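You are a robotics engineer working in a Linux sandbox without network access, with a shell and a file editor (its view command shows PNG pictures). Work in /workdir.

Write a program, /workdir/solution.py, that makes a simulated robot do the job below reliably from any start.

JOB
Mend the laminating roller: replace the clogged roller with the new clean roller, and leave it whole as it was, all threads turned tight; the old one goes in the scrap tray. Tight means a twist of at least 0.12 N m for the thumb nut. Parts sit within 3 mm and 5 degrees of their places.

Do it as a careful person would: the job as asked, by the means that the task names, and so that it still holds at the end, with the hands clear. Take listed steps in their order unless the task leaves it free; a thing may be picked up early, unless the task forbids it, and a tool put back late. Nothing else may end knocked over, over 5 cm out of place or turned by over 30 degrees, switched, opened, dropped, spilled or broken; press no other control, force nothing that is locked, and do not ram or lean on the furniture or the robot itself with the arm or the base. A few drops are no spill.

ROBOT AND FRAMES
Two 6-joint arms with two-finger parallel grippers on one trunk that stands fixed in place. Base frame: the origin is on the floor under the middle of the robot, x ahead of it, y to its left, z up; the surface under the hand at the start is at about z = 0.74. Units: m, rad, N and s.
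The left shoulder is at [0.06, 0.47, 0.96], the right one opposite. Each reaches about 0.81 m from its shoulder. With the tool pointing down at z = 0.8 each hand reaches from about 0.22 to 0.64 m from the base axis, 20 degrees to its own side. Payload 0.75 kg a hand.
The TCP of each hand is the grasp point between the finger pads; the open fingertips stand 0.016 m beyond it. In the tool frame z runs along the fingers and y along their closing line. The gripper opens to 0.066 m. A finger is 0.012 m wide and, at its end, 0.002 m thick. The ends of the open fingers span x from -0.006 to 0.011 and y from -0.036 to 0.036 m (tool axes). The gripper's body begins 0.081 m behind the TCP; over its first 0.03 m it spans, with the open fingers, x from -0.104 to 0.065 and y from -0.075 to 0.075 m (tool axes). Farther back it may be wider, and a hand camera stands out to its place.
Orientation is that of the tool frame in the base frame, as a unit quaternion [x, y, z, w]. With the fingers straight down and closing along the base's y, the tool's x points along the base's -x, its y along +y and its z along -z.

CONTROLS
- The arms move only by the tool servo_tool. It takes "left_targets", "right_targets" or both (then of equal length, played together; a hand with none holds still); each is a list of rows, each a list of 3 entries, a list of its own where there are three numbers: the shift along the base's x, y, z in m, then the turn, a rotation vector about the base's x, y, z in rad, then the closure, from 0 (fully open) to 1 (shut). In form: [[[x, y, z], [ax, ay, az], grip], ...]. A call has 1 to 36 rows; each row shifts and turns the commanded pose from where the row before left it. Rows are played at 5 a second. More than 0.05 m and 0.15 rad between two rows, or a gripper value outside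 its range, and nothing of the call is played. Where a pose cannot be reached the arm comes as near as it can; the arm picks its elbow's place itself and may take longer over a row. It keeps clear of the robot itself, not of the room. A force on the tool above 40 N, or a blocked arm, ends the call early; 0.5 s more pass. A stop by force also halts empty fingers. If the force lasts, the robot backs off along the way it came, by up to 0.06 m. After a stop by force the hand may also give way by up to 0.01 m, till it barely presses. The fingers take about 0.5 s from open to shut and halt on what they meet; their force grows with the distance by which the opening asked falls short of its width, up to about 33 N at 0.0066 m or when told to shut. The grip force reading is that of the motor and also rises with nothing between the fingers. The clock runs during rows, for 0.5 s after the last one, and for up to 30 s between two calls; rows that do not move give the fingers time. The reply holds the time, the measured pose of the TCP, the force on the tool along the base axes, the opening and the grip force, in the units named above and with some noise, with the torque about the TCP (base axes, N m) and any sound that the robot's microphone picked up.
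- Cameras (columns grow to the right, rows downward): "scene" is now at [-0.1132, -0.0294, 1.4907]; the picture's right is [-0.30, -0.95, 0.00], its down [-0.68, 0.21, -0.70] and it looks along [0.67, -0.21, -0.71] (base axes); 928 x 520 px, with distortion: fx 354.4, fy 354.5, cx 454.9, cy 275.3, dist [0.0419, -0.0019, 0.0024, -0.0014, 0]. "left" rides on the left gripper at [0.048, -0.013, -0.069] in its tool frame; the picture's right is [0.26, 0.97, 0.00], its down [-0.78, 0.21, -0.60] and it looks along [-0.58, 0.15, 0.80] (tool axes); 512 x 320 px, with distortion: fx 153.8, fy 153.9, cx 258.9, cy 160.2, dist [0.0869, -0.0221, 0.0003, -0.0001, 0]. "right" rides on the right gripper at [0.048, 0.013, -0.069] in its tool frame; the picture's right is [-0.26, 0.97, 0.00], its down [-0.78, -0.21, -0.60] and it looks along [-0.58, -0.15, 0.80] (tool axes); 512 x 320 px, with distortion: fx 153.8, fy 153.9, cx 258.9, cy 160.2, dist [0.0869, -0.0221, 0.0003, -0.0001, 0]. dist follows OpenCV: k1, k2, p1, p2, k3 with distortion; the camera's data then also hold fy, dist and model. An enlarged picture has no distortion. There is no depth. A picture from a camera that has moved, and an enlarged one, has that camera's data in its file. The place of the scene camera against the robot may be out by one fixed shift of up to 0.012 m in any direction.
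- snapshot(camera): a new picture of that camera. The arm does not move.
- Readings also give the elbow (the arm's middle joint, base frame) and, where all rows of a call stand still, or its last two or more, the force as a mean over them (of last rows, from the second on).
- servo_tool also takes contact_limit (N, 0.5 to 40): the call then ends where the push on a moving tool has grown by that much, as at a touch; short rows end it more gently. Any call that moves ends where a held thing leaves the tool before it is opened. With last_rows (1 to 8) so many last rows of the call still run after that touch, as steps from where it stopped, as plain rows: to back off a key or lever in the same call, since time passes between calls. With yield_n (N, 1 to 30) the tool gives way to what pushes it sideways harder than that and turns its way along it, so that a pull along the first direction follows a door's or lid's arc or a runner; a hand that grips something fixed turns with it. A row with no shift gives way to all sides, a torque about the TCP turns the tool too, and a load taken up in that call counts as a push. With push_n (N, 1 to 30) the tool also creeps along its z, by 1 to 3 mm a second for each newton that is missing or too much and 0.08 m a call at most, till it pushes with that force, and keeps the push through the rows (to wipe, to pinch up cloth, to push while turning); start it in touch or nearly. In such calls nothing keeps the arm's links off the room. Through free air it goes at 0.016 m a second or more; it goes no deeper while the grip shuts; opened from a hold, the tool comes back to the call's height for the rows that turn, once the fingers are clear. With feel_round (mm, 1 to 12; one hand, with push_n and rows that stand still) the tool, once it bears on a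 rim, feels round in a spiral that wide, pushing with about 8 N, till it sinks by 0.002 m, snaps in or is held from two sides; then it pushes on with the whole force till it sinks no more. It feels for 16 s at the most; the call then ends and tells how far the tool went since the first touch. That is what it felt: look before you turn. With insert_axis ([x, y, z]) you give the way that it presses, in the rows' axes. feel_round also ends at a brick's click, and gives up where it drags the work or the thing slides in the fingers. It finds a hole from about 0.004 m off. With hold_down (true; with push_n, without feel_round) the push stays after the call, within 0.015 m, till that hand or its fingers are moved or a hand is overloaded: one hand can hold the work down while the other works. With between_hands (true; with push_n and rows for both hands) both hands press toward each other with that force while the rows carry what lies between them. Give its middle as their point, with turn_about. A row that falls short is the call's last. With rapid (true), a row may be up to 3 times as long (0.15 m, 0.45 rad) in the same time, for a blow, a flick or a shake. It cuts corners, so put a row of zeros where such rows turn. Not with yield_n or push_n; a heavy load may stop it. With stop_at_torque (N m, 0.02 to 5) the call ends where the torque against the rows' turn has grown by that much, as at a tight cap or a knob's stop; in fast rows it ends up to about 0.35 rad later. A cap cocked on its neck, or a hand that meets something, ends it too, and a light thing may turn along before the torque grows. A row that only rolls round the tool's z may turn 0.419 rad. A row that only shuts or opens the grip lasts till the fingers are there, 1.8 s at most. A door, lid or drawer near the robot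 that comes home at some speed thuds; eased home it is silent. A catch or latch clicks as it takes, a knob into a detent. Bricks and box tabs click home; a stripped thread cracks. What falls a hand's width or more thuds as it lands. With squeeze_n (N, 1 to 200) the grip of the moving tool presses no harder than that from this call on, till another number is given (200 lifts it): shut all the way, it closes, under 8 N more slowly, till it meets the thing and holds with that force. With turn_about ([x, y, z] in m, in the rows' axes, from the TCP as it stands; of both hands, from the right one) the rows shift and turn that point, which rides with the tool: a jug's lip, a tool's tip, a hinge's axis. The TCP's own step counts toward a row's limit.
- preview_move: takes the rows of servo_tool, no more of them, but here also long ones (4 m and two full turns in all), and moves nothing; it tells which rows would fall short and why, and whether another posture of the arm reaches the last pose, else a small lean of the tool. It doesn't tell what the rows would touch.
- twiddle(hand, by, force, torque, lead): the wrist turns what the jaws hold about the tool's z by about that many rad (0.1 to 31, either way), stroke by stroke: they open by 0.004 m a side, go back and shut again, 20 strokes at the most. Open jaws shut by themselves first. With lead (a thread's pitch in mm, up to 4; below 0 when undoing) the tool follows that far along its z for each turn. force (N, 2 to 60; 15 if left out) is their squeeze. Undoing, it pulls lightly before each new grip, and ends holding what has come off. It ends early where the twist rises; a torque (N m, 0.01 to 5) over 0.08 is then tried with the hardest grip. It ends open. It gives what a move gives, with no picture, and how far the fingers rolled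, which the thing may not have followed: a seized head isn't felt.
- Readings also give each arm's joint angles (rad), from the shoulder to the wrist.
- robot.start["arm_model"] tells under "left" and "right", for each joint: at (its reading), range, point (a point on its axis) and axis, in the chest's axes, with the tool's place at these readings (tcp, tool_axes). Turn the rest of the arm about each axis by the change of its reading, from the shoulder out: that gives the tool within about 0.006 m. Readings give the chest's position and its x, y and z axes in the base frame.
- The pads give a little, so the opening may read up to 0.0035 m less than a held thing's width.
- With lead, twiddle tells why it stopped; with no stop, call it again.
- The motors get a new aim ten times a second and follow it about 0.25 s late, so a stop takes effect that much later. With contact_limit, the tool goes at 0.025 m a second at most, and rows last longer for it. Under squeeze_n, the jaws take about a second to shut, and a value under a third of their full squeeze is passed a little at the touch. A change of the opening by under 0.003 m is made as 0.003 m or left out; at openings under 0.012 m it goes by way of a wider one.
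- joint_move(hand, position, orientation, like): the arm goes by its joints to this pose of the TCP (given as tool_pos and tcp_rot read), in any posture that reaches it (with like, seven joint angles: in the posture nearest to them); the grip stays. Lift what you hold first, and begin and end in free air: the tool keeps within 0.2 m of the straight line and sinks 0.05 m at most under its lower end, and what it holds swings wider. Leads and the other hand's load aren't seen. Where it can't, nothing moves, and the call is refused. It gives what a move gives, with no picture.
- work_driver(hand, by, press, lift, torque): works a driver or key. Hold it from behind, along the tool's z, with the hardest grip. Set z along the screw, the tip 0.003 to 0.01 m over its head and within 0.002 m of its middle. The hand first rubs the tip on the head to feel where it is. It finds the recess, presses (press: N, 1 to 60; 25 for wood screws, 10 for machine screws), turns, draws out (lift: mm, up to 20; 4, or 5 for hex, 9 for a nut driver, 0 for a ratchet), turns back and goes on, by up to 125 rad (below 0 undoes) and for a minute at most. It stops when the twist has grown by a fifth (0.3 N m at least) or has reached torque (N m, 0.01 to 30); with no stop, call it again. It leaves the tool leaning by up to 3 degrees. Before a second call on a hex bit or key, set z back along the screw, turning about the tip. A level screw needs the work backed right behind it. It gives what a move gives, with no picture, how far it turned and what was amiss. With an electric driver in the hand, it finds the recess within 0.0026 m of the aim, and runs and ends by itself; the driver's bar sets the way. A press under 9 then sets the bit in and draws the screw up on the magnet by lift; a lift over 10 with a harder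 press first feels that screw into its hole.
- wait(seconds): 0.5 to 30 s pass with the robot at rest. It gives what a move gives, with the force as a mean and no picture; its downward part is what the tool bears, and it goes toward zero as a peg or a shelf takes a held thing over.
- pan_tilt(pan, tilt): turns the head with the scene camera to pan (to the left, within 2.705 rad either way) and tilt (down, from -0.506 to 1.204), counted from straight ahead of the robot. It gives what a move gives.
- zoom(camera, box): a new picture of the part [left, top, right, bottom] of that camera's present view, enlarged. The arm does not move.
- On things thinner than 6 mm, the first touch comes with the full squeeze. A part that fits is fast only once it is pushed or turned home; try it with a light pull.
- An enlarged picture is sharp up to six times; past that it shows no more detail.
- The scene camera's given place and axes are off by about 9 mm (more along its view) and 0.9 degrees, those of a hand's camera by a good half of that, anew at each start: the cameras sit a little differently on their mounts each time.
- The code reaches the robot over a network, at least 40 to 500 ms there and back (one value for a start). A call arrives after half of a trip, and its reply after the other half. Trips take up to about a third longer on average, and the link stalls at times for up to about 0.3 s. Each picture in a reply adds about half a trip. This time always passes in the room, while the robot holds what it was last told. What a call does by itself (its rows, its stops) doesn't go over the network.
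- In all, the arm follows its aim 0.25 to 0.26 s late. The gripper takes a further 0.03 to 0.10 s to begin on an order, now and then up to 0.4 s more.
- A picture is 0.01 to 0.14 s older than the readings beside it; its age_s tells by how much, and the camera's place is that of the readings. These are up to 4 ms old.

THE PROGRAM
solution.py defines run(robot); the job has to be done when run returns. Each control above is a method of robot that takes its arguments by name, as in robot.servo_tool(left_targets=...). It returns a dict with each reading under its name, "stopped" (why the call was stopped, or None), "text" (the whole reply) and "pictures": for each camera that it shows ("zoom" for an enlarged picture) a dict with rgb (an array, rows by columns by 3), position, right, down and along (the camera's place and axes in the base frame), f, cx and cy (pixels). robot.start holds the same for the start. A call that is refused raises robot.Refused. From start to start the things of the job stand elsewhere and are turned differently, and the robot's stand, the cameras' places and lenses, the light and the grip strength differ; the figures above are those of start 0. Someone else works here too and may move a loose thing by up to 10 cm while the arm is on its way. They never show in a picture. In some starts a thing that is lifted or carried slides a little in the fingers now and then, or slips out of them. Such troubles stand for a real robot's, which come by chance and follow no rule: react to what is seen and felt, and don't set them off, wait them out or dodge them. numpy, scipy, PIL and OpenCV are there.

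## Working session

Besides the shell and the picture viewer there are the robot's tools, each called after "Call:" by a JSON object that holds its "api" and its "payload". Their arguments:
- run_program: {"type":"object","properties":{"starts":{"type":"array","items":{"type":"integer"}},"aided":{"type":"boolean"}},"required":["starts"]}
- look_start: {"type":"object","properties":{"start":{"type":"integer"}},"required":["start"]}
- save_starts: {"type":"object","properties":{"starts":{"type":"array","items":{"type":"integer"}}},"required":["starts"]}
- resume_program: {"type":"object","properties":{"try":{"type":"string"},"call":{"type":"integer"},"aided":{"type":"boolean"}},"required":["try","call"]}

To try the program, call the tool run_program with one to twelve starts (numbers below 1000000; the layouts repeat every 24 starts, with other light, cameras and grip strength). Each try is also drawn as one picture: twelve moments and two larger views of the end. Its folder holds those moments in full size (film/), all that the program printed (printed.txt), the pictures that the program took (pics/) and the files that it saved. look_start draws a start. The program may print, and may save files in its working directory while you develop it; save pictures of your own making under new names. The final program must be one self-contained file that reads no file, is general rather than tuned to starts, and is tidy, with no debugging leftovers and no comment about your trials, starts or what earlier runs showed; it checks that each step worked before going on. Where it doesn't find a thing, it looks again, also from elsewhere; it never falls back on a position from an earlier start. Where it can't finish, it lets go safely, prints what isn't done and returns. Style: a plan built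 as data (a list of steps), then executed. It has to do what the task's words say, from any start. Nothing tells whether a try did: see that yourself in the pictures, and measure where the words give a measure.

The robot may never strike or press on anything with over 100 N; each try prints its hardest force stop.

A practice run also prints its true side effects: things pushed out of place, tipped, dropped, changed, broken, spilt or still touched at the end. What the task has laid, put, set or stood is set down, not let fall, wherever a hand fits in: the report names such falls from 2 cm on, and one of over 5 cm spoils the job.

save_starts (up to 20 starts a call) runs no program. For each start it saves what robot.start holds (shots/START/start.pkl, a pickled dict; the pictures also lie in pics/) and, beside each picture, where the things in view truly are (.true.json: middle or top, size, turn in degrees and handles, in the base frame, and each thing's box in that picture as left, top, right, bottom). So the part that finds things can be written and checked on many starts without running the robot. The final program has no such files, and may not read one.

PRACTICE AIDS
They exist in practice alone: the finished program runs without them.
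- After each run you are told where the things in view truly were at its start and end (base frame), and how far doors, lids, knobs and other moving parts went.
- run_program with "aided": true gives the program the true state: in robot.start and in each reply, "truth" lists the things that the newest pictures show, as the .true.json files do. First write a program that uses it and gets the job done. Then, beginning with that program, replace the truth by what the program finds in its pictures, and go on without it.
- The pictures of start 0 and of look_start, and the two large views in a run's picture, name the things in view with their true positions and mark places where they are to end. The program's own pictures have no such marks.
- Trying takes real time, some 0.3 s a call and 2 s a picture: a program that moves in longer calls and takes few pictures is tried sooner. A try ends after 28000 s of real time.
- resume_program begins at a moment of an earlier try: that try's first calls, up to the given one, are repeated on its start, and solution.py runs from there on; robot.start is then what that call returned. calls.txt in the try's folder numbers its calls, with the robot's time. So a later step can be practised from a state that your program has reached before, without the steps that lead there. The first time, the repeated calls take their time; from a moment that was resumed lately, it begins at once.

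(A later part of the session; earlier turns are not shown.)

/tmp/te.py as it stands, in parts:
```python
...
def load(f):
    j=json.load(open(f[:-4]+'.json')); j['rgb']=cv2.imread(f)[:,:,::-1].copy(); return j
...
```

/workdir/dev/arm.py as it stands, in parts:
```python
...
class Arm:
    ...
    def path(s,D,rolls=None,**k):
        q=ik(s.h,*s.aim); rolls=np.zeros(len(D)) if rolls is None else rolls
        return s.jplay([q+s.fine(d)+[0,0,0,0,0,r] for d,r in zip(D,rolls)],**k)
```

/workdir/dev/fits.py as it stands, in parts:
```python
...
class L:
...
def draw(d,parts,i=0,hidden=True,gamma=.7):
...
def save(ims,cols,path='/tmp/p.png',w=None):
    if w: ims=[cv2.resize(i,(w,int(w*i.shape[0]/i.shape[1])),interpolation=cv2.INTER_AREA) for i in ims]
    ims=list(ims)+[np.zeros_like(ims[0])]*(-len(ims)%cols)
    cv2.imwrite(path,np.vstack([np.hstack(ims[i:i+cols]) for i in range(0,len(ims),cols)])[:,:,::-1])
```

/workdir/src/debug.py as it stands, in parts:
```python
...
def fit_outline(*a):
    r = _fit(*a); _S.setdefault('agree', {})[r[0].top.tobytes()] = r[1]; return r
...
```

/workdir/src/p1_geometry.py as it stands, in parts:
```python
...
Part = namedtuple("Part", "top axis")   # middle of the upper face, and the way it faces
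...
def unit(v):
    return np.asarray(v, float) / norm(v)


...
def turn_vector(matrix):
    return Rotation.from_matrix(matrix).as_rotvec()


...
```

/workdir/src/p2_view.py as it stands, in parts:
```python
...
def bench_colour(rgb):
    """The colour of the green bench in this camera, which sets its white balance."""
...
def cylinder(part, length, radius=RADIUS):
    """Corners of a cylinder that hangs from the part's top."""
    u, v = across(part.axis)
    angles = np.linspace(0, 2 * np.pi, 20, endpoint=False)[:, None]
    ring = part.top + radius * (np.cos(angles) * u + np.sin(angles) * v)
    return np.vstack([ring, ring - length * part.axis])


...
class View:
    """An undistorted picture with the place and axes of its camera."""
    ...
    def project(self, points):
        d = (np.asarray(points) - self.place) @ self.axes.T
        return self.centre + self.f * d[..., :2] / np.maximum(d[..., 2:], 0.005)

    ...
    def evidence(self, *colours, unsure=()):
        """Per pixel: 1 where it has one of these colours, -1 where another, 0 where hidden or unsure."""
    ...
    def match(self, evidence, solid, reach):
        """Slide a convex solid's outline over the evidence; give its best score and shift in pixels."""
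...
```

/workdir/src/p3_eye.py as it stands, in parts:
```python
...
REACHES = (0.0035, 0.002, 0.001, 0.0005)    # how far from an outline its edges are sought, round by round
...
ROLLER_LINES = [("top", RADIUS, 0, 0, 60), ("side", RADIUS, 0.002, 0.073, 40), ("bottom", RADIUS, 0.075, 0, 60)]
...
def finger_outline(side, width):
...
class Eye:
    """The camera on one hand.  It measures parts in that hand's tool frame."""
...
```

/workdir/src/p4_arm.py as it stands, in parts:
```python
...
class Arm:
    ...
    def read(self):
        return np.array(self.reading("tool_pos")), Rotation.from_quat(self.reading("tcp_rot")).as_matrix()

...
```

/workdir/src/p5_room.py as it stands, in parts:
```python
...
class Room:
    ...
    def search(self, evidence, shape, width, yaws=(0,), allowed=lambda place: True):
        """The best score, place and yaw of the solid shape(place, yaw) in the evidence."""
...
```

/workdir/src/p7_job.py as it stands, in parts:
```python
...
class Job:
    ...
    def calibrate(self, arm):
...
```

View /tmp/p.png

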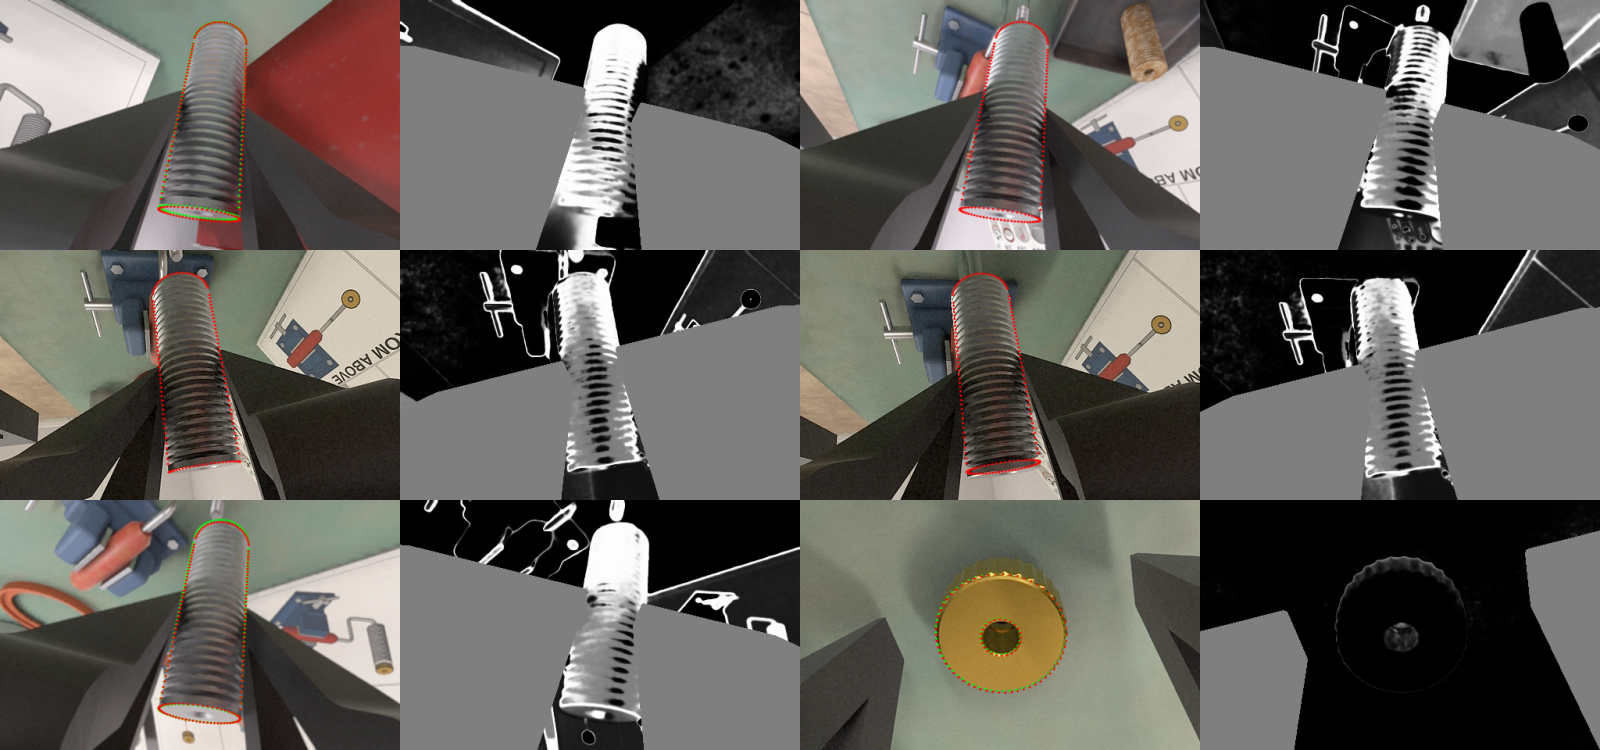

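```bash
cd /workdir; awk '/#### step 3/,0' runs/026_start57/log.txt | cut -c1-190 | head -150
```

```text
#### step 3 pull the clogged roller off the axle call 124
  look 7 axle [426.8 -25.1] tray [397.4  75.8] stand [526.1 107.7] {'clean?': [573.0, 38.0, 752.0], 'thumb?': [310.0, -90.0, 747.0]}
> grip
126 239 r travel/move [309.7 -89.6 930.7] F [-1.3, -2.2, -0.9] Mz 0.02 w 0.0474  
127 245 r travel/move [ 331.5 -470.2 1122.3] F [-0.5, -0.3, -2.5] Mz 0.04 w 0.0474  
128 247 r travel/move [ 330.1 -470.2 1125.8] F [-0.3, 0.6, 1.3] Mz 0.04 w 0.0474  
129 248 r park/park [ 330.2 -469.6 1118.8] F [-0.2, 0.4, 1.5] Mz -0.01 w 0.0474  
130 249 l grip/jaws [ 329.7  470.  1115.1] F [0.0, -0.5, -0.6] Mz 0.02 w 0.0481  
131 256 l travel/move [415.3 -11.  922.2] F [-2.6, 2.5, -1.3] Mz -0.02 w 0.0481  
132 258 l travel/move [423.3 -11.2 885.5] F [1.1, -1.2, -0.3] Mz -0.03 w 0.0481  
  calib left 0.66 [ 48.1 -10.2 -70.1]
> sight
  fit 18 ('resin',) off [-10.5  -5.8   3.2] top [ -4.9 -10.8  45.5] axis [-22.5   0.9 -52.7] foot [ 24.5 -12.  114.5] agree 0.96
  < sight [427.4 -35.4 845.4] lean [1.  2.9 0. ]
137 262 l grip/move [420.6 -30.4 844.2] F [0.9, -1.8, -0.5] Mz 0.04 w 0.0481  
> sight
  fit 19 ('resin',) off [-0.2 -0.7 -0.2] top [-7.9  2.2  2.1] axis [-24.6  -0.1 -51.7] foot [24.4  2.4 69.8] agree 0.95
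  < sight [426.9 -35.9 845.7] lean [1.  2.9 0. ]
139 264 l grip/move [429.1 -35.8 825. ] F [-0.8, 0.5, -0.5] Mz 0.03 w 0.0481  
> sight
  fit 20 ('resin',) off [-1.1 -0.   0.6] top [ -9.   -1.9 -18.5] axis [-25.6   0.  -51.3] foot [24.4 -2.  48.6] agree 0.96
  < sight [427.4 -36.8 845.6] lean [1.1 2.2 0. ]
141 266 l grip/settle [426.3 -35.  820.6] F [-2.0, 2.4, 0.0] Mz 0.05 w 0.0481  
142 268 l grip/settle [428.5 -38.6 819.5] F [-3.2, 3.9, 0.3] Mz 0.03 w 0.0481  
143 269 l grip/jaws [426.9 -40.7 820. ] F [-1.9, 2.1, 0.5] Mz 0.01 w 0.0221  
  < grip left clogged roller tilt 0.45 score 2.00 q [-53.4  47.2  67.4  -4.6  37.    6.1] offset [0.  0.  0.6]
  fit 21 ('resin',) off [6.  2.2 0.5] top [ -5.1   2.2 -24.5] axis [-22.6  -0.2 -52.7] foot [24.5  2.5 44.4] agree 0.74
147 273 l pull_old_roller_off/move [426.9 -41.6 841. ] F [0.2, -2.0, -4.3] Mz -0.03 w 0.0214  
148 276 l pull_old_roller_off/move [426.8 -41.1 869.8] F [3.2, -3.9, -4.0] Mz 0.02 w 0.0214  
149 278 l pull_old_roller_off/move [426.1 -40.8 886.4] F [3.6, -5.4, -5.9] Mz 0.0 w 0.0214  
  fit 22 ('resin',) off [ 0.8 -0.  -1.9] top [ -4.3   2.2 -26.4] axis [-21.3  -0.5 -53.2] foot [23.6  2.8 43.2] agree 0.87
153 282 l pull_old_roller_off/move [425.  -39.8 903.6] F [9.7, -15.0, -16.0] Mz 0.02 w 0.0209  
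#### step 4 set the clogged roller down in the scrap tray call 153
154 284 l travel/move [424.  -38.2 914.8] F [14.7, -20.7, -14.9] Mz 0.03 w 0.0209  
155 286 l travel/move [423.9 -38.5 915.2] F [1.6, -2.2, -4.9] Mz -0.04 w 0.0209 stopped in row 3 (left hand): the force on the tool passed its limit at 40 N (the readings are from after the 
## TROUBLE in scrap_old_roller call 155 : stopped in row 3 (left hand): the force on the tool passed its limit at 40 N (the readings are from after the stop); the commanded pose is now the m
156 288 l recover/move [427.4 -39.  986.1] F [0.3, -0.5, -2.2] Mz 0.0 w 0.0 stopped in row 10 (left hand): the held thing left the tool; the commanded pose is now the measured one 
## TROUBLE in recover call 156 : the clogged roller slipped out of the fingers
157 290 l let_go/jaws [427.7 -38.5 986.1] F [-1.3, 2.4, -0.6] Mz -0.01 w 0.0478  
158 293 l let_go/move [ 416.2  -16.8 1117.9] F [-1.7, 3.0, -2.7] Mz -0.02 w 0.0478  
159 300 l travel/move [ 327.   469.2 1126.2] F [-0.9, -0.7, -2.5] Mz 0.04 w 0.0478  
160 302 l travel/move [ 331.6  469.2 1122.5] F [1.8, -0.6, -0.6] Mz 0.08 w 0.0478  
161 302 l park/park [ 328.6  471.1 1114.5] F [-2.8, 0.5, -3.3] Mz -0.07 w 0.0478  
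  look 8 axle [426.8 -25.1] tray [401.3  76. ] stand [526.1 107.7] {'clean': [573.0, 38.0, 752.0], 'thumb': [319.0, -89.0, 747.0]}
  look 9 axle [426.8 -25.1] tray [400.3  75.9] stand [526.1 107.7] {'clean': [573.0, 38.0, 752.0], 'thumb': [318.0, -88.0, 747.0]}
> grip
165 308 l grip/jaws [ 329.1  470.7 1114.5] F [-3.6, 0.6, -1.3] Mz -0.05 w 0.0478  
166 315 l travel/move [423.2 -28.  915.9] F [-0.6, -0.2, -0.3] Mz 0.03 w 0.0478  
167 317 l travel/move [428.9 -23.8 902. ] F [0.4, -0.7, -0.3] Mz -0.03 w 0.0478  
> sight
  fit 23 ('resin',) off [ 1.5 -2.  -0.5] top [ 8.6 -3.5 56.9] axis [-21.6   1.5 -53.1] foot [ 36.9  -5.4 126.4] agree 0.97
  < sight [426.9 -37.3 846. ] lean [1.2 2.7 0. ]
169 320 l grip/move [424.3 -32.5 867.6] F [-1.2, 0.6, -0.7] Mz 0.01 w 0.0478  
> sight
  fit 24 ('resin',) off [ 0.6 -0.8  0.8] top [ 3.5  1.8 22.7] axis [-19.7  -0.2 -53.8] foot [29.3  2.  93.2] agree 0.96
  < sight [426. -37. 845.] lean [1.1 2.9 0. ]
171 322 l grip/move [428.3 -36.8 844.5] F [2.6, -2.5, 0.6] Mz -0.09 w 0.0478  
> sight
  fit 25 ('resin',) off [-0.5 -0.4  0.2] top [-0.8 -2.7 -0.2] axis [-20.1   0.5 -53.7] foot [25.4 -3.3 70. ] agree 0.94
  < sight [425.6 -37.5 845. ] lean [1.1 2.6 0. ]
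173 324 l grip/settle [426.4 -36.5 838.8] F [3.6, -3.8, -0.7] Mz 0.03 w 0.0478  
174 325 l grip/settle [425.6 -35.9 836.6] F [1.7, -3.5, -0.3] Mz 0.06 w 0.0478  
175 327 l grip/jaws [423.5 -36.3 836.5] F [3.6, -4.5, 2.3] Mz 0.0 w 0.0232  
  < grip left clogged roller tilt 0.35 score 0.74 q [-49.6  51.1  54.8 -17.8  56.9  47.9] offset [  0.6 -11.6  -0. ]
176 329 l pick/move [423.  -35.8 882.9] F [3.4, -2.7, -0.8] Mz 0.02 w 0.0232  
  fit 26 ('resin',) off [-1.9  2.4  0.7] top [-5.3  2.4 -6.4] axis [-20.8  -0.6 -53.4] foot [21.9  3.1 63.5] agree 0.97
178 332 l travel/move [422.8 -35.6 933.6] F [-0.1, 0.0, -0.8] Mz -0.03 w 0.0232  
179 336 l travel/move [407.5  73.7 932.5] F [1.5, -0.4, -1.0] Mz 0.04 w 0.0232  
180 338 l travel/move [405.   71.8 873.2] F [1.8, -1.0, -1.9] Mz 0.0 w 0.0232  
  look 10 axle [426.8 -25.1] tray [405.3  77.7] stand [526.1 107.7] {'clean?': [573.0, 38.0, 752.0], 'thumb': [319.0, -89.0, 747.0]}
  fit 27 ('resin',) off [ 1.1 -0.2 -0.6] top [-4.2  2.2 -7. ] axis [-19.9  -0.6 -53.7] foot [21.9  3.1 63.3] agree 0.99
183 343 l travel/move [417.4  82.4 872.7] F [-1.7, 1.6, -2.0] Mz 0.07 w 0.0232  
184 345 l place/move [422.8  67.7 823.7] F [0.4, -0.4, -1.9] Mz 0.02 w 0.0232  
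> lower
185 347 l lower/move [425.5  71.7 817.2] F [3.8, -3.4, -1.8] Mz 0.01 w 0.0232  
186 349 l lower/move [423.5  72.9 812. ] F [-0.4, 1.3, -0.9] Mz 0.02 w 0.0232  
187 350 l lower/move [424.2  72.4 812.3] F [-0.8, 1.7, -1.2] Mz -0.01 w 0.0232  
188 352 l lower/move [424.8  71.3 810.5] F [0.3, -0.6, -1.1] Mz 0.01 w 0.0232  
189 354 l lower/move [425.9  70.  810.9] F [-0.5, 0.2, 2.2] Mz -0.05 w 0.0232  
190 355 l lower/move [425.7  70.1 811.6] F [1.3, -0.8, -2.2] Mz 0.01 w 0.0232  
  < lower above -0.1
191 357 l let_go/jaws [425.   69.7 811.8] F [0.5, -1.1, -1.3] Mz 0.02 w 0.0471  
192 359 l let_go/move [422.2  79.6 879.2] F [0.5, 0.5, -0.9] Mz -0.03 w 0.0471  
  look 11 axle [426.8 -25.1] tray [404.2  77.7] stand [526.1 107.7] {'clean?': [573.0, 38.0, 752.0], 'thumb': [318.0, -88.0, 747.0], 'clogg': [429.0, 75.0, 778.0]}
#### step 5 slide the clean roller on the axle call 193
  look 12 axle [426.8 -25.1] tray [405.2  77.7] stand [526.1 107.7] {'clean?': [573.0, 38.0, 752.0], 'thumb': [318.0, -88.0, 747.0], 'clogg': [429.0, 75.0, 778.0]}
> grip
195 364 l grip/jaws [422.   79.5 879.4] F [0.3, -0.4, -0.9] Mz -0.03 w 0.0471  
196 366 l travel/move [420.2  81.1 929.3] F [-0.9, -0.1, -0.8] Mz -0.01 w 0.0471  
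197 368 l travel/move [555.1  56.7 926.8] F [-0.4, 0.4, -1.2] Mz 0.01 w 0.0471  
198 371 l travel/move [555.3  56.2 826.8] F [1.0, 0.6, -0.5] Mz 0.02 w 0.0471  
> sight
  fit 28 ('steel',) off [-4.4 13.1 20. ] top [44.  11.9 76.7] axis [ 47.5   0.6 -32. ] foot [-18.2  11.2 118.7] agree 0.66
  < sight [572.8  51.8 739.4] lean [1.1 2.6 0. ]
200 374 l grip/move [577.6  41.  777.9] F [-0.9, 0.4, -0.2] Mz 0.05 w 0.0471  
> sight
  fit 29 ('steel',) off [-5.3 -3.3 -9.1] top [29.6 -1.4 11.1] axis [ 43.9   0.2 -36.9] foot [-27.8  -1.6  59.3] agree 0.49
  < sight [568.8  52.  749.6] lean [1.1 2.6 0. ]
202 377 l grip/move [579.5  30.9 764.9] F [-1.9, 1.0, 1.2] Mz 0.01 w 0.0471  
> sight
  fit 30 ('steel',) off [-4.8 -3.2 -2.4] top [23.  -0.9 -6.3] axis [ 42.8  -1.8 -38.1] foot [-32.9   1.5  43.6] agree 0.52
  < sight [567.2  48.6 754.5] lean [1.1 2.6 0. ]
204 379 l grip/settle [583.3  26.6 765.8] F [-5.5, 3.5, 2.2] Mz 0.1 w 0.0469  
205 380 l grip/settle [583.5  25.9 764.2] F [-0.7, 0.7, 1.9] Mz 0.04 w 0.0471  
206 382 l grip/settle [583.8  25.8 764.4] F [0.6, -1.4, 0.8] Mz 0.05 w 0.0471  
207 383 l grip/settle [584.3  26.  764.1] F [0.3, -0.7, 2.9] Mz 0.04 w 0.0471  
208 384 l grip/settle [584.3  26.2 764. ] F [3.6, -4.1, 4.1] Mz -0.01 w 0.0471  
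209 386 l grip/settle [583.8  26.4 764.3] F [3.3, -2.2, 3.8] Mz 0.13 w 0.0471  
210 387 l grip/settle [583.7  26.5 764.3] F [-0.5, -0.3, 4.3] Mz 0.08 w 0.0471  
211 389 l grip/settle [583.6  26.5 764.5] F [2.1, -2.3, 3.9] Mz 0.17 w 0.0469  
212 390 l grip/settle [582.8  27.  764.2] F [0.2, -0.9, 4.7] Mz 0.1 w 0.0471  
213 392 l grip/settle [583.   26.7 764.1] F [-3.4, 2.7, 7.5] Mz 0.03 w 0.0471  
214 393 l grip/settle [583.1  26.8 763.8] F [-1.3, 2.3, 11.0] Mz -0.21 w 0.0474  
215 394 l grip/settle [583.1  26.8 763.8] F [-4.3, 4.9, 12.0] Mz -0.11 w 0.0474  
216 396 l grip/jaws [577.2  19.9 763.5] F [-5.2, 2.2, 9.7] Mz -0.06 w 0.0242  
  < grip left clean roller tilt -0.90 score 0.40 q [-37.4  61.7  55.  -28.6  26.7  40.4] offset [  0.6 -11.6   2.2]
217 398 l pick/move [568.1  21.8 790.7] F [1.0, -1.7, -0.5] Mz 0.05 w 0.0239  
  fit 31 ('steel',) off [5.5 4.2 0.7] top [ 31.    4.2 -10. ] axis [ 43.6   0.  -37.2] foot [-26.1   4.2  38.7] agree 0.58
219 402 l travel/move [568.1  24.4 923.8] F [-2.4, 1.2, -2.9] Mz -0.04 w 0.0239  
220 408 l travel/move [251.3 -24.  933.7] F [-0.6, 5.9, -1.0] Mz 0.01 w 0.0239  
221 411 l travel/move [252.3 -20.9 848.6] F [-0.7, 6.0, -0.4] Mz 0.04 w 0.0239  
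  look 13 axle [426.8 -25.1] tray [407.2  76.2] stand [522.7 109.3] {'thumb?': [318.0, -88.0, 747.0], 'clogg': [429.0, 76.0, 778.0]}
  fit 32 ('steel',) off [-3.   4.9  2.6] top [28.   9.2 -7.4] axis [ 43.3   1.9 -37.5] foot [-28.6   6.7  41.7] agree 0.47
224 415 l travel/move [250.4 -21.1 850.9] F [0.3, -5.6, -1.8] Mz 0.02 w 0.0239  
225 416 l place/move [253.3 -19.5 844.8] F [-1.5, -4.7, 7.0] Mz -0.29 w 0.0239  
> lower
226 417 l lower/move [253.3 -19.6 844.9] F [-1.1, -4.6, 6.5] Mz -0.23 w 0.0239  
227 419 l lower/move [259.5 -16.1 876.5] F [-0.4, -8.1, -1.8] Mz -0.01 w 0.0239  
  < lower above 53.9
## TROUBLE in put_clean_roller_on call 227 : the clean roller met something on its way down
228 423 l recover/move [250.5 -38.5 966.6] F [-0.9, -0.2, -0.9] Mz 0.01 w 0.0239  
  fit 33 ('steel',) off [-2.4 -0.4  3. ] top [25.6  8.8 -4.3] axis [ 44.    2.1 -36.6] foot [-32.    6.1  43.6] agree 0.48
230 427 l travel/move [215.5  62.8 853.6] F [1.1, -4.7, -3.9] Mz -0.04 w 0.0239  
  look 14 axle [426.8 -25.1] tray [407.2  76.2] stand [522.7 109.3] {'thumb?': [318.0, -88.0, 747.0], 'clogg': [429.0, 76.0, 778.0]}
  fit 34 ('steel',) off [ 0.  -0.1 -0.4] top [25.7  8.7 -4.7] axis [ 43.8   1.7 -36.9] foot [-31.7   6.4  43.6] agree 0.49
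233 432 l travel/move [221.6  48.  931.8] F [0.6, -5.7, -1.2] Mz -0.05 w 0.0239  
234 434 l travel/move [257.6 -31.5 927.1] F [-0.1, -6.6, -0.1] Mz -0.02 w 0.0239  
235 437 l travel/move [238.9   3.8 849.5] F [0.4, -0.7, -2.6] Mz -0.08 w 0.0239  
236 438 l place/move [254.7  -0.3 842.8] F [-1.8, 1.2, 5.1] Mz -0.34 w 0.0239  
> lower
237 439 l lower/move [254.7  -0.3 842.7] F [-1.4, -1.1, 4.9] Mz -0.22 w 0.0239  
238 441 l lower/move [260.2  -3.5 868.2] F [0.7, -8.8, -2.5] Mz -0.04 w 0.0239  
  < lower above 48.4
## TROUBLE in put_clean_roller_on call 238 : the clean roller met something on its way down
239 445 l recover/move [257.9 -24.7 969.2] F [-0.6, -3.9, 1.3] Mz 0.03 w 0.0239  
  fit 35 ('steel',) off [ 0.7 -0.3 -0.3] top [26.3  8.4 -5. ] axis [ 43.9   1.5 -36.8] foot [-31.1   6.4  43.1] agree 0.53
241 449 l travel/move [221.3  32.2 847.7] F [-0.7, -1.0, -3.2] Mz -0.01 w 0.0239  
  look 15 axle [426.8 -25.1] tray [407.2  76.2] stand [522.7 109.3] {'thumb?': [318.0, -88.0, 747.0], 'clogg': [429.0, 76.0, 778.0]}
  fit 36 ('steel',) off [ 0.1 -0.3 -0. ] top [26.4  8.1 -5. ] axis [ 43.9   0.9 -36.8] foot [-31.1   6.9  43.1] agree 0.55
244 453 l travel/move [231.4   7.8 936.1] F [0.6, -6.6, -1.1] Mz -0.05 w 0.0239  
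```

View /workdir/runs/026_start57/film.png

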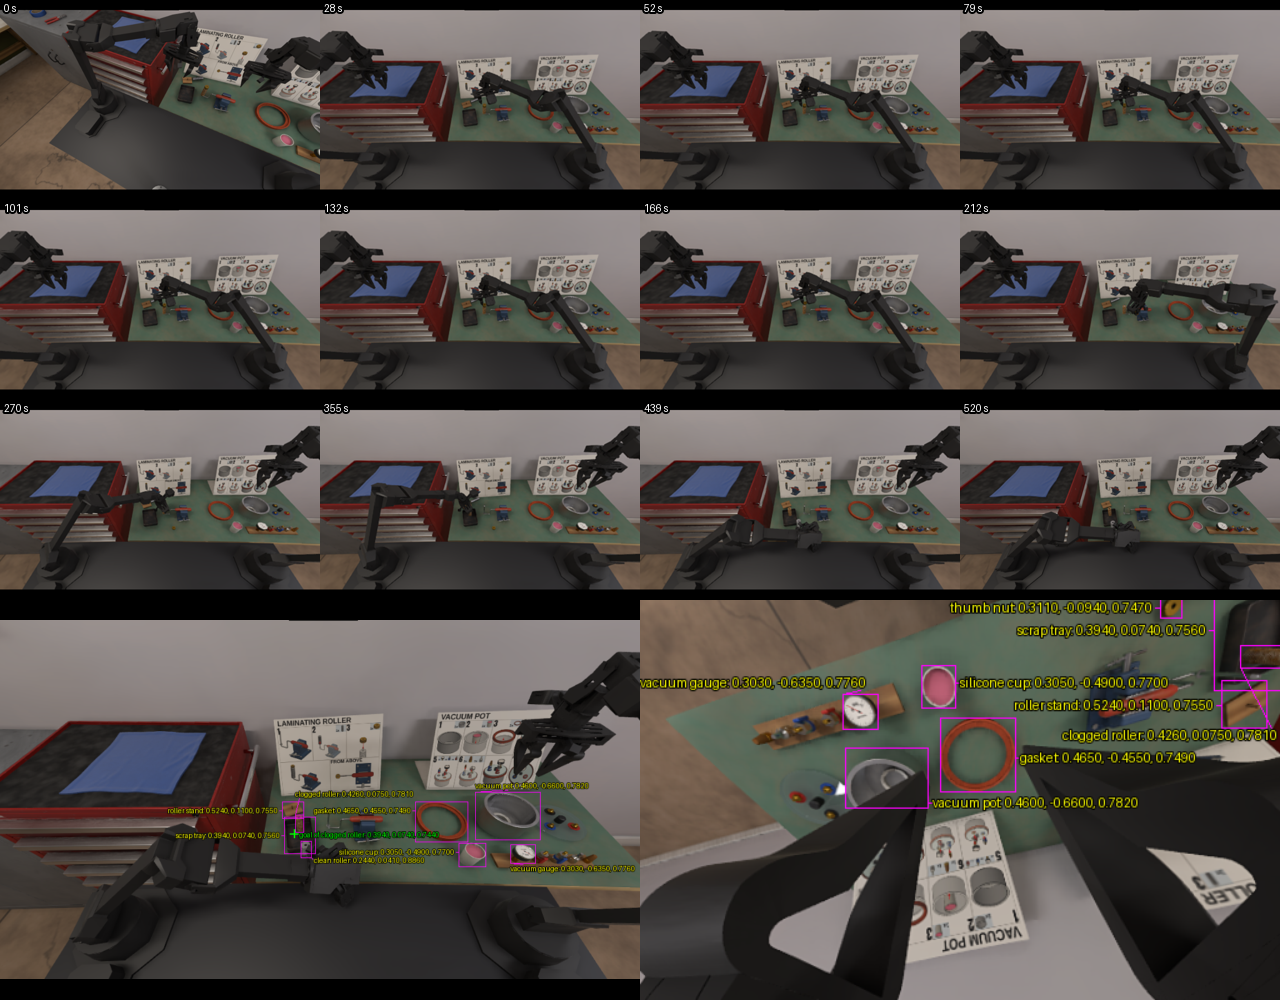

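```bash
cd /workdir; ls runs/026_start57/film; grep -h calib runs/02[56]*/log.txt; cat > /tmp/a.py <<'EOF'
exec(open('/workdir/dev/fits.py').read())
ims=[]
for n in (20,21,22,28,29,30,31,32):
    d=pickle.load(open(f'/workdir/runs/026_start57/fit{n:03d}.pkl','rb')); im,v=draw(d,[d['r']],hidden=False); ims.append(im)
fs=sorted(glob.glob('/workdir/runs/026_start57/pics/13[3-6]*.png')); print(fs)
for f in fs[:4]: ims.append(cv2.resize((255*(cv2.imread(f)[:,:,::-1]/255.)**.6).astype(np.uint8),ims[0].shape[1::-1]))
save(ims,4,w=420)
EOF
python /tmp/a.py; tail -45 runs/026_start57/calls.txt | cut -c1-250 | head -5; grep -n '^22[5-7]' runs/026_start57/calls.txt | cut -c1-600
```

```text
00_0s.png
01_28s.png
02_52s.png
03_79s.png
04_101s.png
05_132s.png
06_166s.png
07_212s.png
08_270s.png
09_355s.png
10_439s.png
11_520s.png
  calib right 0.93 [ 43.2  13.2 -72.5]
  calib left 0.91 [ 44.6 -13.3 -66.3]
  calib right 0.97 [ 49.3  17.9 -74.8]
  calib right 0.92 [ 51.9  20.2 -78.5]
  calib right 0.96 [ 46.1   7.  -69.8]
  calib left 0.66 [ 48.1 -10.2 -70.1]
  calib right 0.93 [ 49.5  11.4 -77.8]
  calib right 0.98 [ 43.   10.2 -72.4]
  calib left 0.91 [ 46.4 -13.3 -66.9]
  calib left 0.88 [ 46.5 -13.6 -62.1]
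['/workdir/runs/026_start57/pics/135_zoom.png', '/workdir/runs/026_start57/pics/136_zoom.png']
238 441.1 s servo_tool
239 445.0 s servo_tool
240 445.3 s zoom
241 448.7 s servo_tool
242 448.8 s zoom
225:225 416.3 s servo_tool
226:226 417.2 s servo_tool
227:227 419.3 s servo_tool
```

View /tmp/p.png

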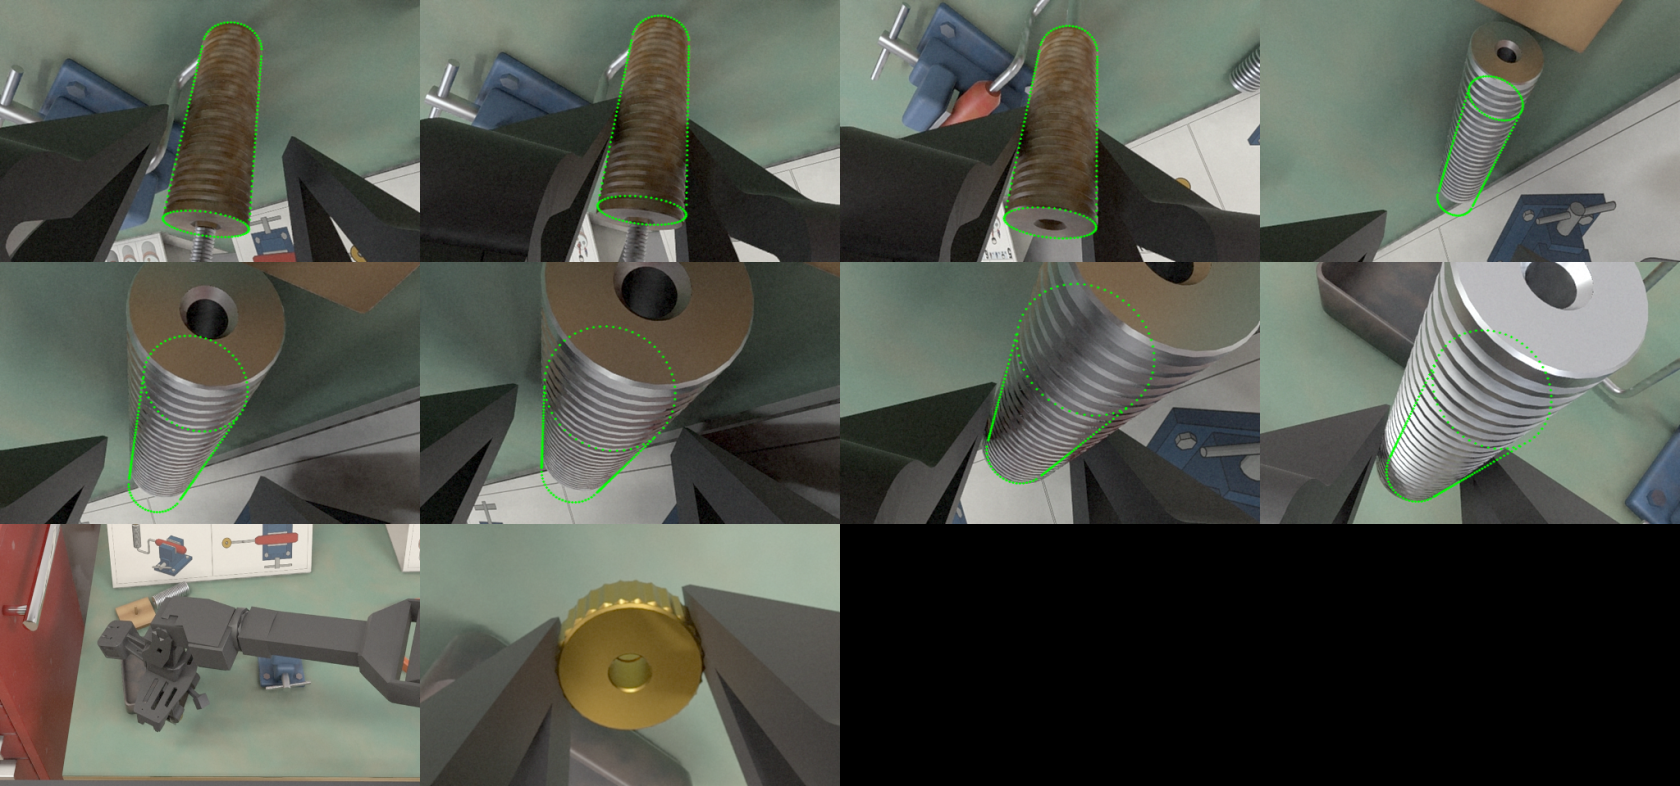

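```bash
cd /workdir; cat > dev/calib.py <<'EOF'
exec(open('/workdir/dev/fits.py').read())
import json,re,os
def load(f):
    j=json.load(open(f[:-4]+'.json')); j['rgb']=cv2.imread(f)[:,:,::-1].copy(); return j
def cases():
    out=[]
    for run in sorted(glob.glob('/workdir/runs/0[2-9][0-9]_*')):
        if not os.path.exists(run+'/log.txt'): continue
        fs=sorted(glob.glob(run+'/pics/*.png')); 
        ws=re.findall(r'w (0\.\d+)[^\n]*\n  calib (\w+)',open(run+'/log.txt').read())
        for i,f in enumerate(fs):
            m=re.search(r'_(left|right)\.png',f)
            if m and not f.endswith('000_'+m[1]+'.png') and i+2<len(fs) and 'zoom' in fs[i+1]:
                w=[float(a) for a,h in ws if h==m[1]]
                if w: out.append((run.split('/')[-1],m[1],w[0],f,fs[i+1],fs[i+2]))
    return out
def run_case(c):
    name,hand,w,f0,f1,f2=c
    d=dict(hand=hand,width=w,pics=[load(f1),load(f2)]); e=Eye(L(d),hand); e.bench=bench_colour(load(f0)['rgb']); a0=e.axes.copy()
    ag=e.calibrate(); ims=[]
    for p,side in zip(d['pics'],(-1,1)):
        v=View(p,e.place,e.axes); im=(255*(v.rgb/255.)**.5).astype(np.uint8).copy()
        for q in v.project(finger_outline(side,w)[0]): cv2.circle(im,(int(q[0]*16),int(q[1]*16)),16,(0,255,0),-1,cv2.LINE_AA,4)
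        ims.append(im)
    print(name,hand,'%.2f'%ag,e.place*1000,turn_vector(a0.T@e.axes)*1000)
    return ims
if __name__=='__main__':
    ims=[]
    for c in cases():
        r=run_case(c)
        if any(k in c[0]+c[1] for k in sys.argv[1:]): ims+=r
    if ims: save(ims,2 if len(ims)<=4 else 4)
EOF
python dev/calib.py start57left start66left
```

```text
025_start1 right 0.93 [ 43.2  13.2 -72.5] [ 1.6 -2.8 -1.8]
025_start1 left 0.91 [ 44.6 -13.3 -66.3] [-0.9  0.2  0.1]
026_start48 right 0.97 [ 49.3  17.9 -74.8] [ 3.9 -0.9 -5.8]
026_start56 right 0.92 [ 51.9  20.2 -78.5] [ 4.1  1.  -7.6]
026_start57 right 0.96 [ 46.1   7.  -69.8] [-1.8 -2.8  1.3]
026_start57 left 0.66 [ 48.1 -10.2 -70.1] [ 3.6  0.9 -9.6]
026_start63 right 0.93 [ 49.5  11.4 -77.8] [ 0.7  0.6 -6.6]
026_start66 right 0.98 [ 43.   10.2 -72.4] [-2.5 -1.5 -1. ]
026_start66 left 0.91 [ 46.4 -13.3 -66.9] [0.5 0.2 3.9]
026_start68 left 0.88 [ 46.5 -13.6 -62.1] [-2.5  2.8  6.7]
```

View /tmp/p.png

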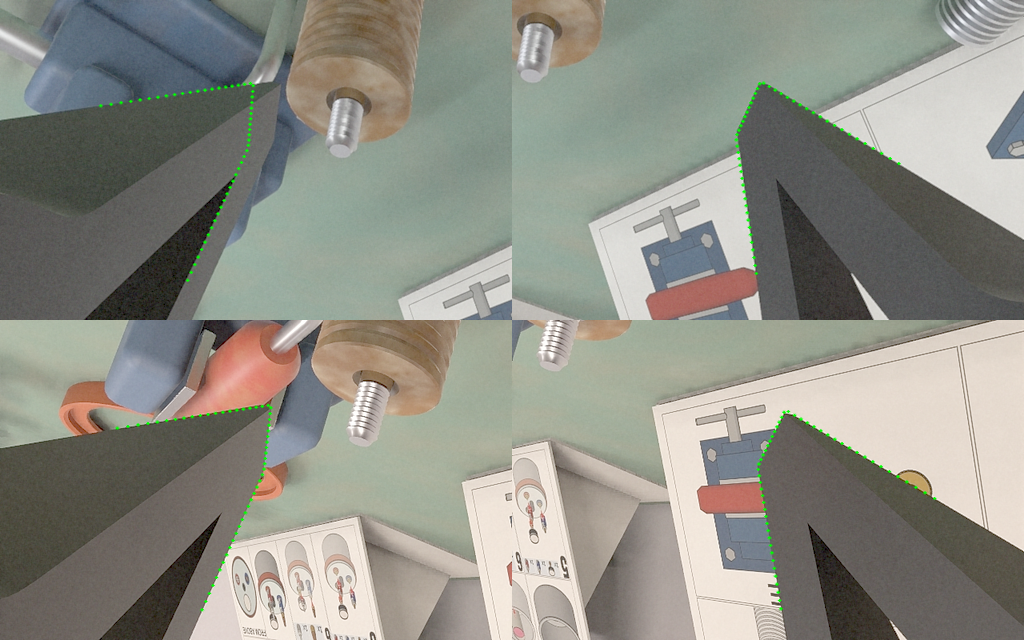

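View /workdir/runs/026_start57/film/10_439s.png

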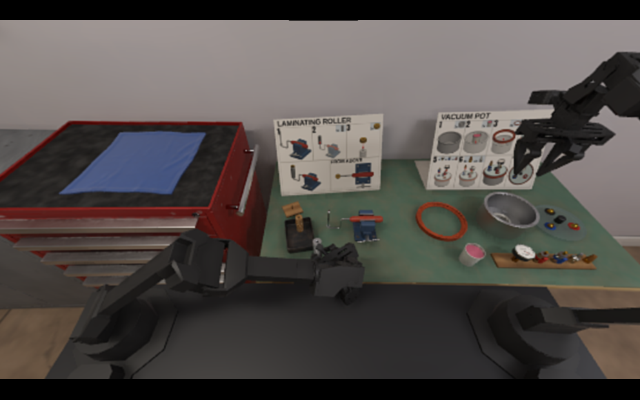

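```bash
cd /workdir; ls runs/026_start57/pics | head -8; cat > /tmp/a.py <<'EOF'
exec(open('/workdir/dev/fits.py').read())
import json
f=sorted(glob.glob('/workdir/runs/026_start57/pics/*scene.png'))[-1]; print(f)
j=json.load(open(f[:-4]+'.json')); print(j)
im=cv2.imread(f); K=np.array([[j['f'],0,j['cx']],[0,j.get('fy',j['f']),j['cy']],[0,0,1]])
im=cv2.undistort(im,K,np.array(j['dist'])); j['rgb']=im[:,:,::-1].copy()
v=View(j,np.array(j['position']),np.array([j['right'],j['down'],j['along']]))
im=(255*(v.rgb/255.)**.45).astype(np.uint8); im=cv2.resize(im,None,fx=1.7,fy=1.7)
for z,col in ((.80,(255,0,0)),(.83,(0,255,0)),(.86,(0,0,255))):
    for y in (-.47,.47): cv2.circle(im,tuple((v.project([.06,y,z])*1.7).astype(int)),3,col,-1)
    for x in (.16,.18,.2):
        for y in np.arange(-.3,.3,.1): cv2.circle(im,tuple((v.project([x,y+(z-.8)*.7,z])*1.7).astype(int)),2,col,-1)
cv2.imwrite('/tmp/p.png',im[400:,:,::-1])
EOF
python /tmp/a.py
```

```text
000_left.json
000_left.png
000_right.json
000_right.png
000_scene.json
000_scene.png
008_scene.json
008_scene.png
/workdir/runs/026_start57/pics/008_scene.png
{'position': [-0.1147, 0.0001, 1.4824], 'right': [0.0011, -1.0, 0.0], 'down': [-0.7709, -0.0008, -0.6369], 'along': [0.6369, 0.0007, -0.7709], 'f': 353.9, 'cx': 454.9, 'cy': 275.3, 'fy': 354.0, 'dist': [0.0419, -0.0019, 0.0024, -0.0014, 0], 'model': 'radial', 'age_s': 0.056}
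```

View /tmp/p.png

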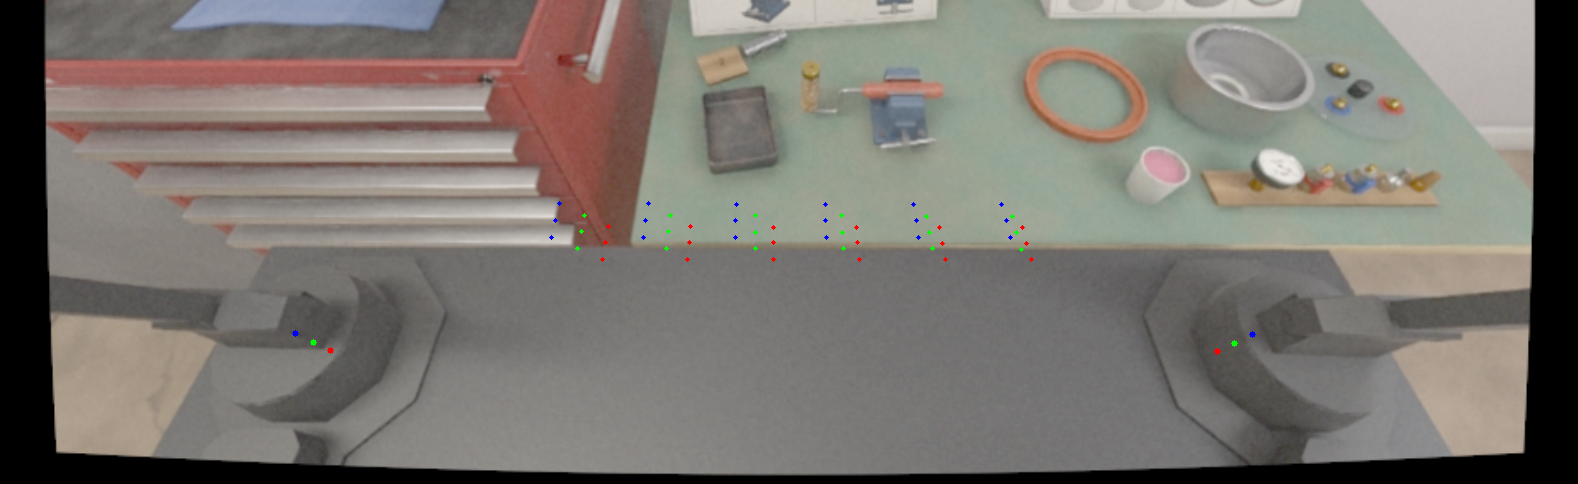

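```bash
cd /workdir; cat > /tmp/a.py <<'EOF'
exec(open('/workdir/dev/fits.py').read())
ims=[]; rng=np.random.default_rng(0)
LINES=ROLLER_LINES+[("hole",0.0046,0,0,24)]
for n in (28,29,30,31,32):
    d=pickle.load(open(f'/workdir/runs/026_start57/fit{n:03d}.pkl','rb')); im,v=draw(d,[d['r']],hidden=False)
    g=Part(*d['guess']); res=[]; t=time.time(); ev=v.evidence('steel',unsure=('tray','other'))
    for i in range(150):
        s=Part(g.top+rng.normal(size=3)*.004+g.axis*rng.uniform(-.01,.025)+unit(v.place-g.top)*rng.uniform(-.005,.02),unit(g.axis+rng.normal(size=3)*.05))
        p,a=fit_outline([v],LINES,s,REACHES,.1); res.append((a,p))
    res.sort(key=lambda r:-r[0]); print(n,'%.3f s'%((time.time()-t)/150),'guess',g.top*1000,g.axis*57.3)
    for a,p in res[:3]+res[10:11]: print('   %.2f'%a,p.top*1000,p.axis*57.3,'colour %.2f'%v.match(ev,cylinder(p,.075),1)[0])
    ims.append(draw(d,[res[0][1],g],hidden=False)[0]); ims.append(np.repeat(((ev+1)*127).astype(np.uint8)[...,None],3,2))
save(ims,4,w=400)
EOF
python /tmp/a.py
```

```text
28 0.033 s guess [48.4 -1.2 56.7] [ 44.9   0.1 -35.7]
   0.79 [51.9  6.5 48. ] [ 41.1  -1.8 -39.9] colour 0.54
   0.75 [57.6  6.3 44.9] [ 43.7  -1.6 -37.1] colour 0.42
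   0.69 [61.9  6.6 43.4] [ 45.3  -1.  -35.1] colour 0.31
   0.43 [51.5  2.7 49.4] [ 44.3  -5.1 -35.9] colour 0.39
29 0.036 s guess [34.8  1.9 20.1] [ 44.8   0.1 -35.8]
   0.80 [44.5 -4.6 -9.3] [ 41.4  -2.  -39.6] colour 0.09
   0.66 [ 50.8  -4.1 -14.1] [ 42.5  -1.2 -38.5] colour 0.06
   0.64 [57.6  1.1 -4. ] [ 48.2   2.9 -30.8] colour 0.07
   0.56 [ 58.7  -4.3 -16.6] [ 41.5  -3.6 -39.4] colour 0.01
30 0.043 s guess [27.8  2.3 -3.9] [ 45.2  -0.3 -35.2]
   0.80 [ 42.9  -2.1 -23.6] [ 42.9  -2.2 -37.9] colour -0.04
   0.74 [ 49.9  -1.9 -29.4] [ 43.5  -1.5 -37.3] colour -0.01
   0.67 [ 42.4  -1.3 -22.7] [ 43.   -1.5 -37.9] colour -0.03
   0.58 [ 45.9   2.9 -18. ] [ 45.7   1.5 -34.5] colour -0.01
31 0.044 s guess [ 25.5   0.  -10.6] [ 44.9   0.  -35.6]
   0.69 [ 25.3   2.4 -27.3] [ 45.5   2.4 -34.8] colour 0.07
   0.66 [ 45.6  -4.4 -37.7] [ 40.   -4.7 -40.8] colour -0.02
   0.64 [ 37.9   3.8 -29.9] [ 39.5   1.4 -41.5] colour 0.17
   0.52 [ 34.2   6.4 -19.9] [ 41.6   2.3 -39.3] colour 0.34
32 0.045 s guess [ 31.    4.2 -10. ] [ 43.6   0.  -37.2]
   0.87 [ 47.8   5.  -27. ] [ 44.7   2.4 -35.7] colour 0.03
   0.81 [ 55.5   5.5 -32.3] [ 43.9   2.3 -36.8] colour -0.03
   0.70 [ 53.4   5.4 -30.3] [ 43.6   2.2 -37.2] colour -0.04
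   0.61 [ 39.9   4.  -28.2] [ 41.1   1.4 -39.9] colour 0.03
```

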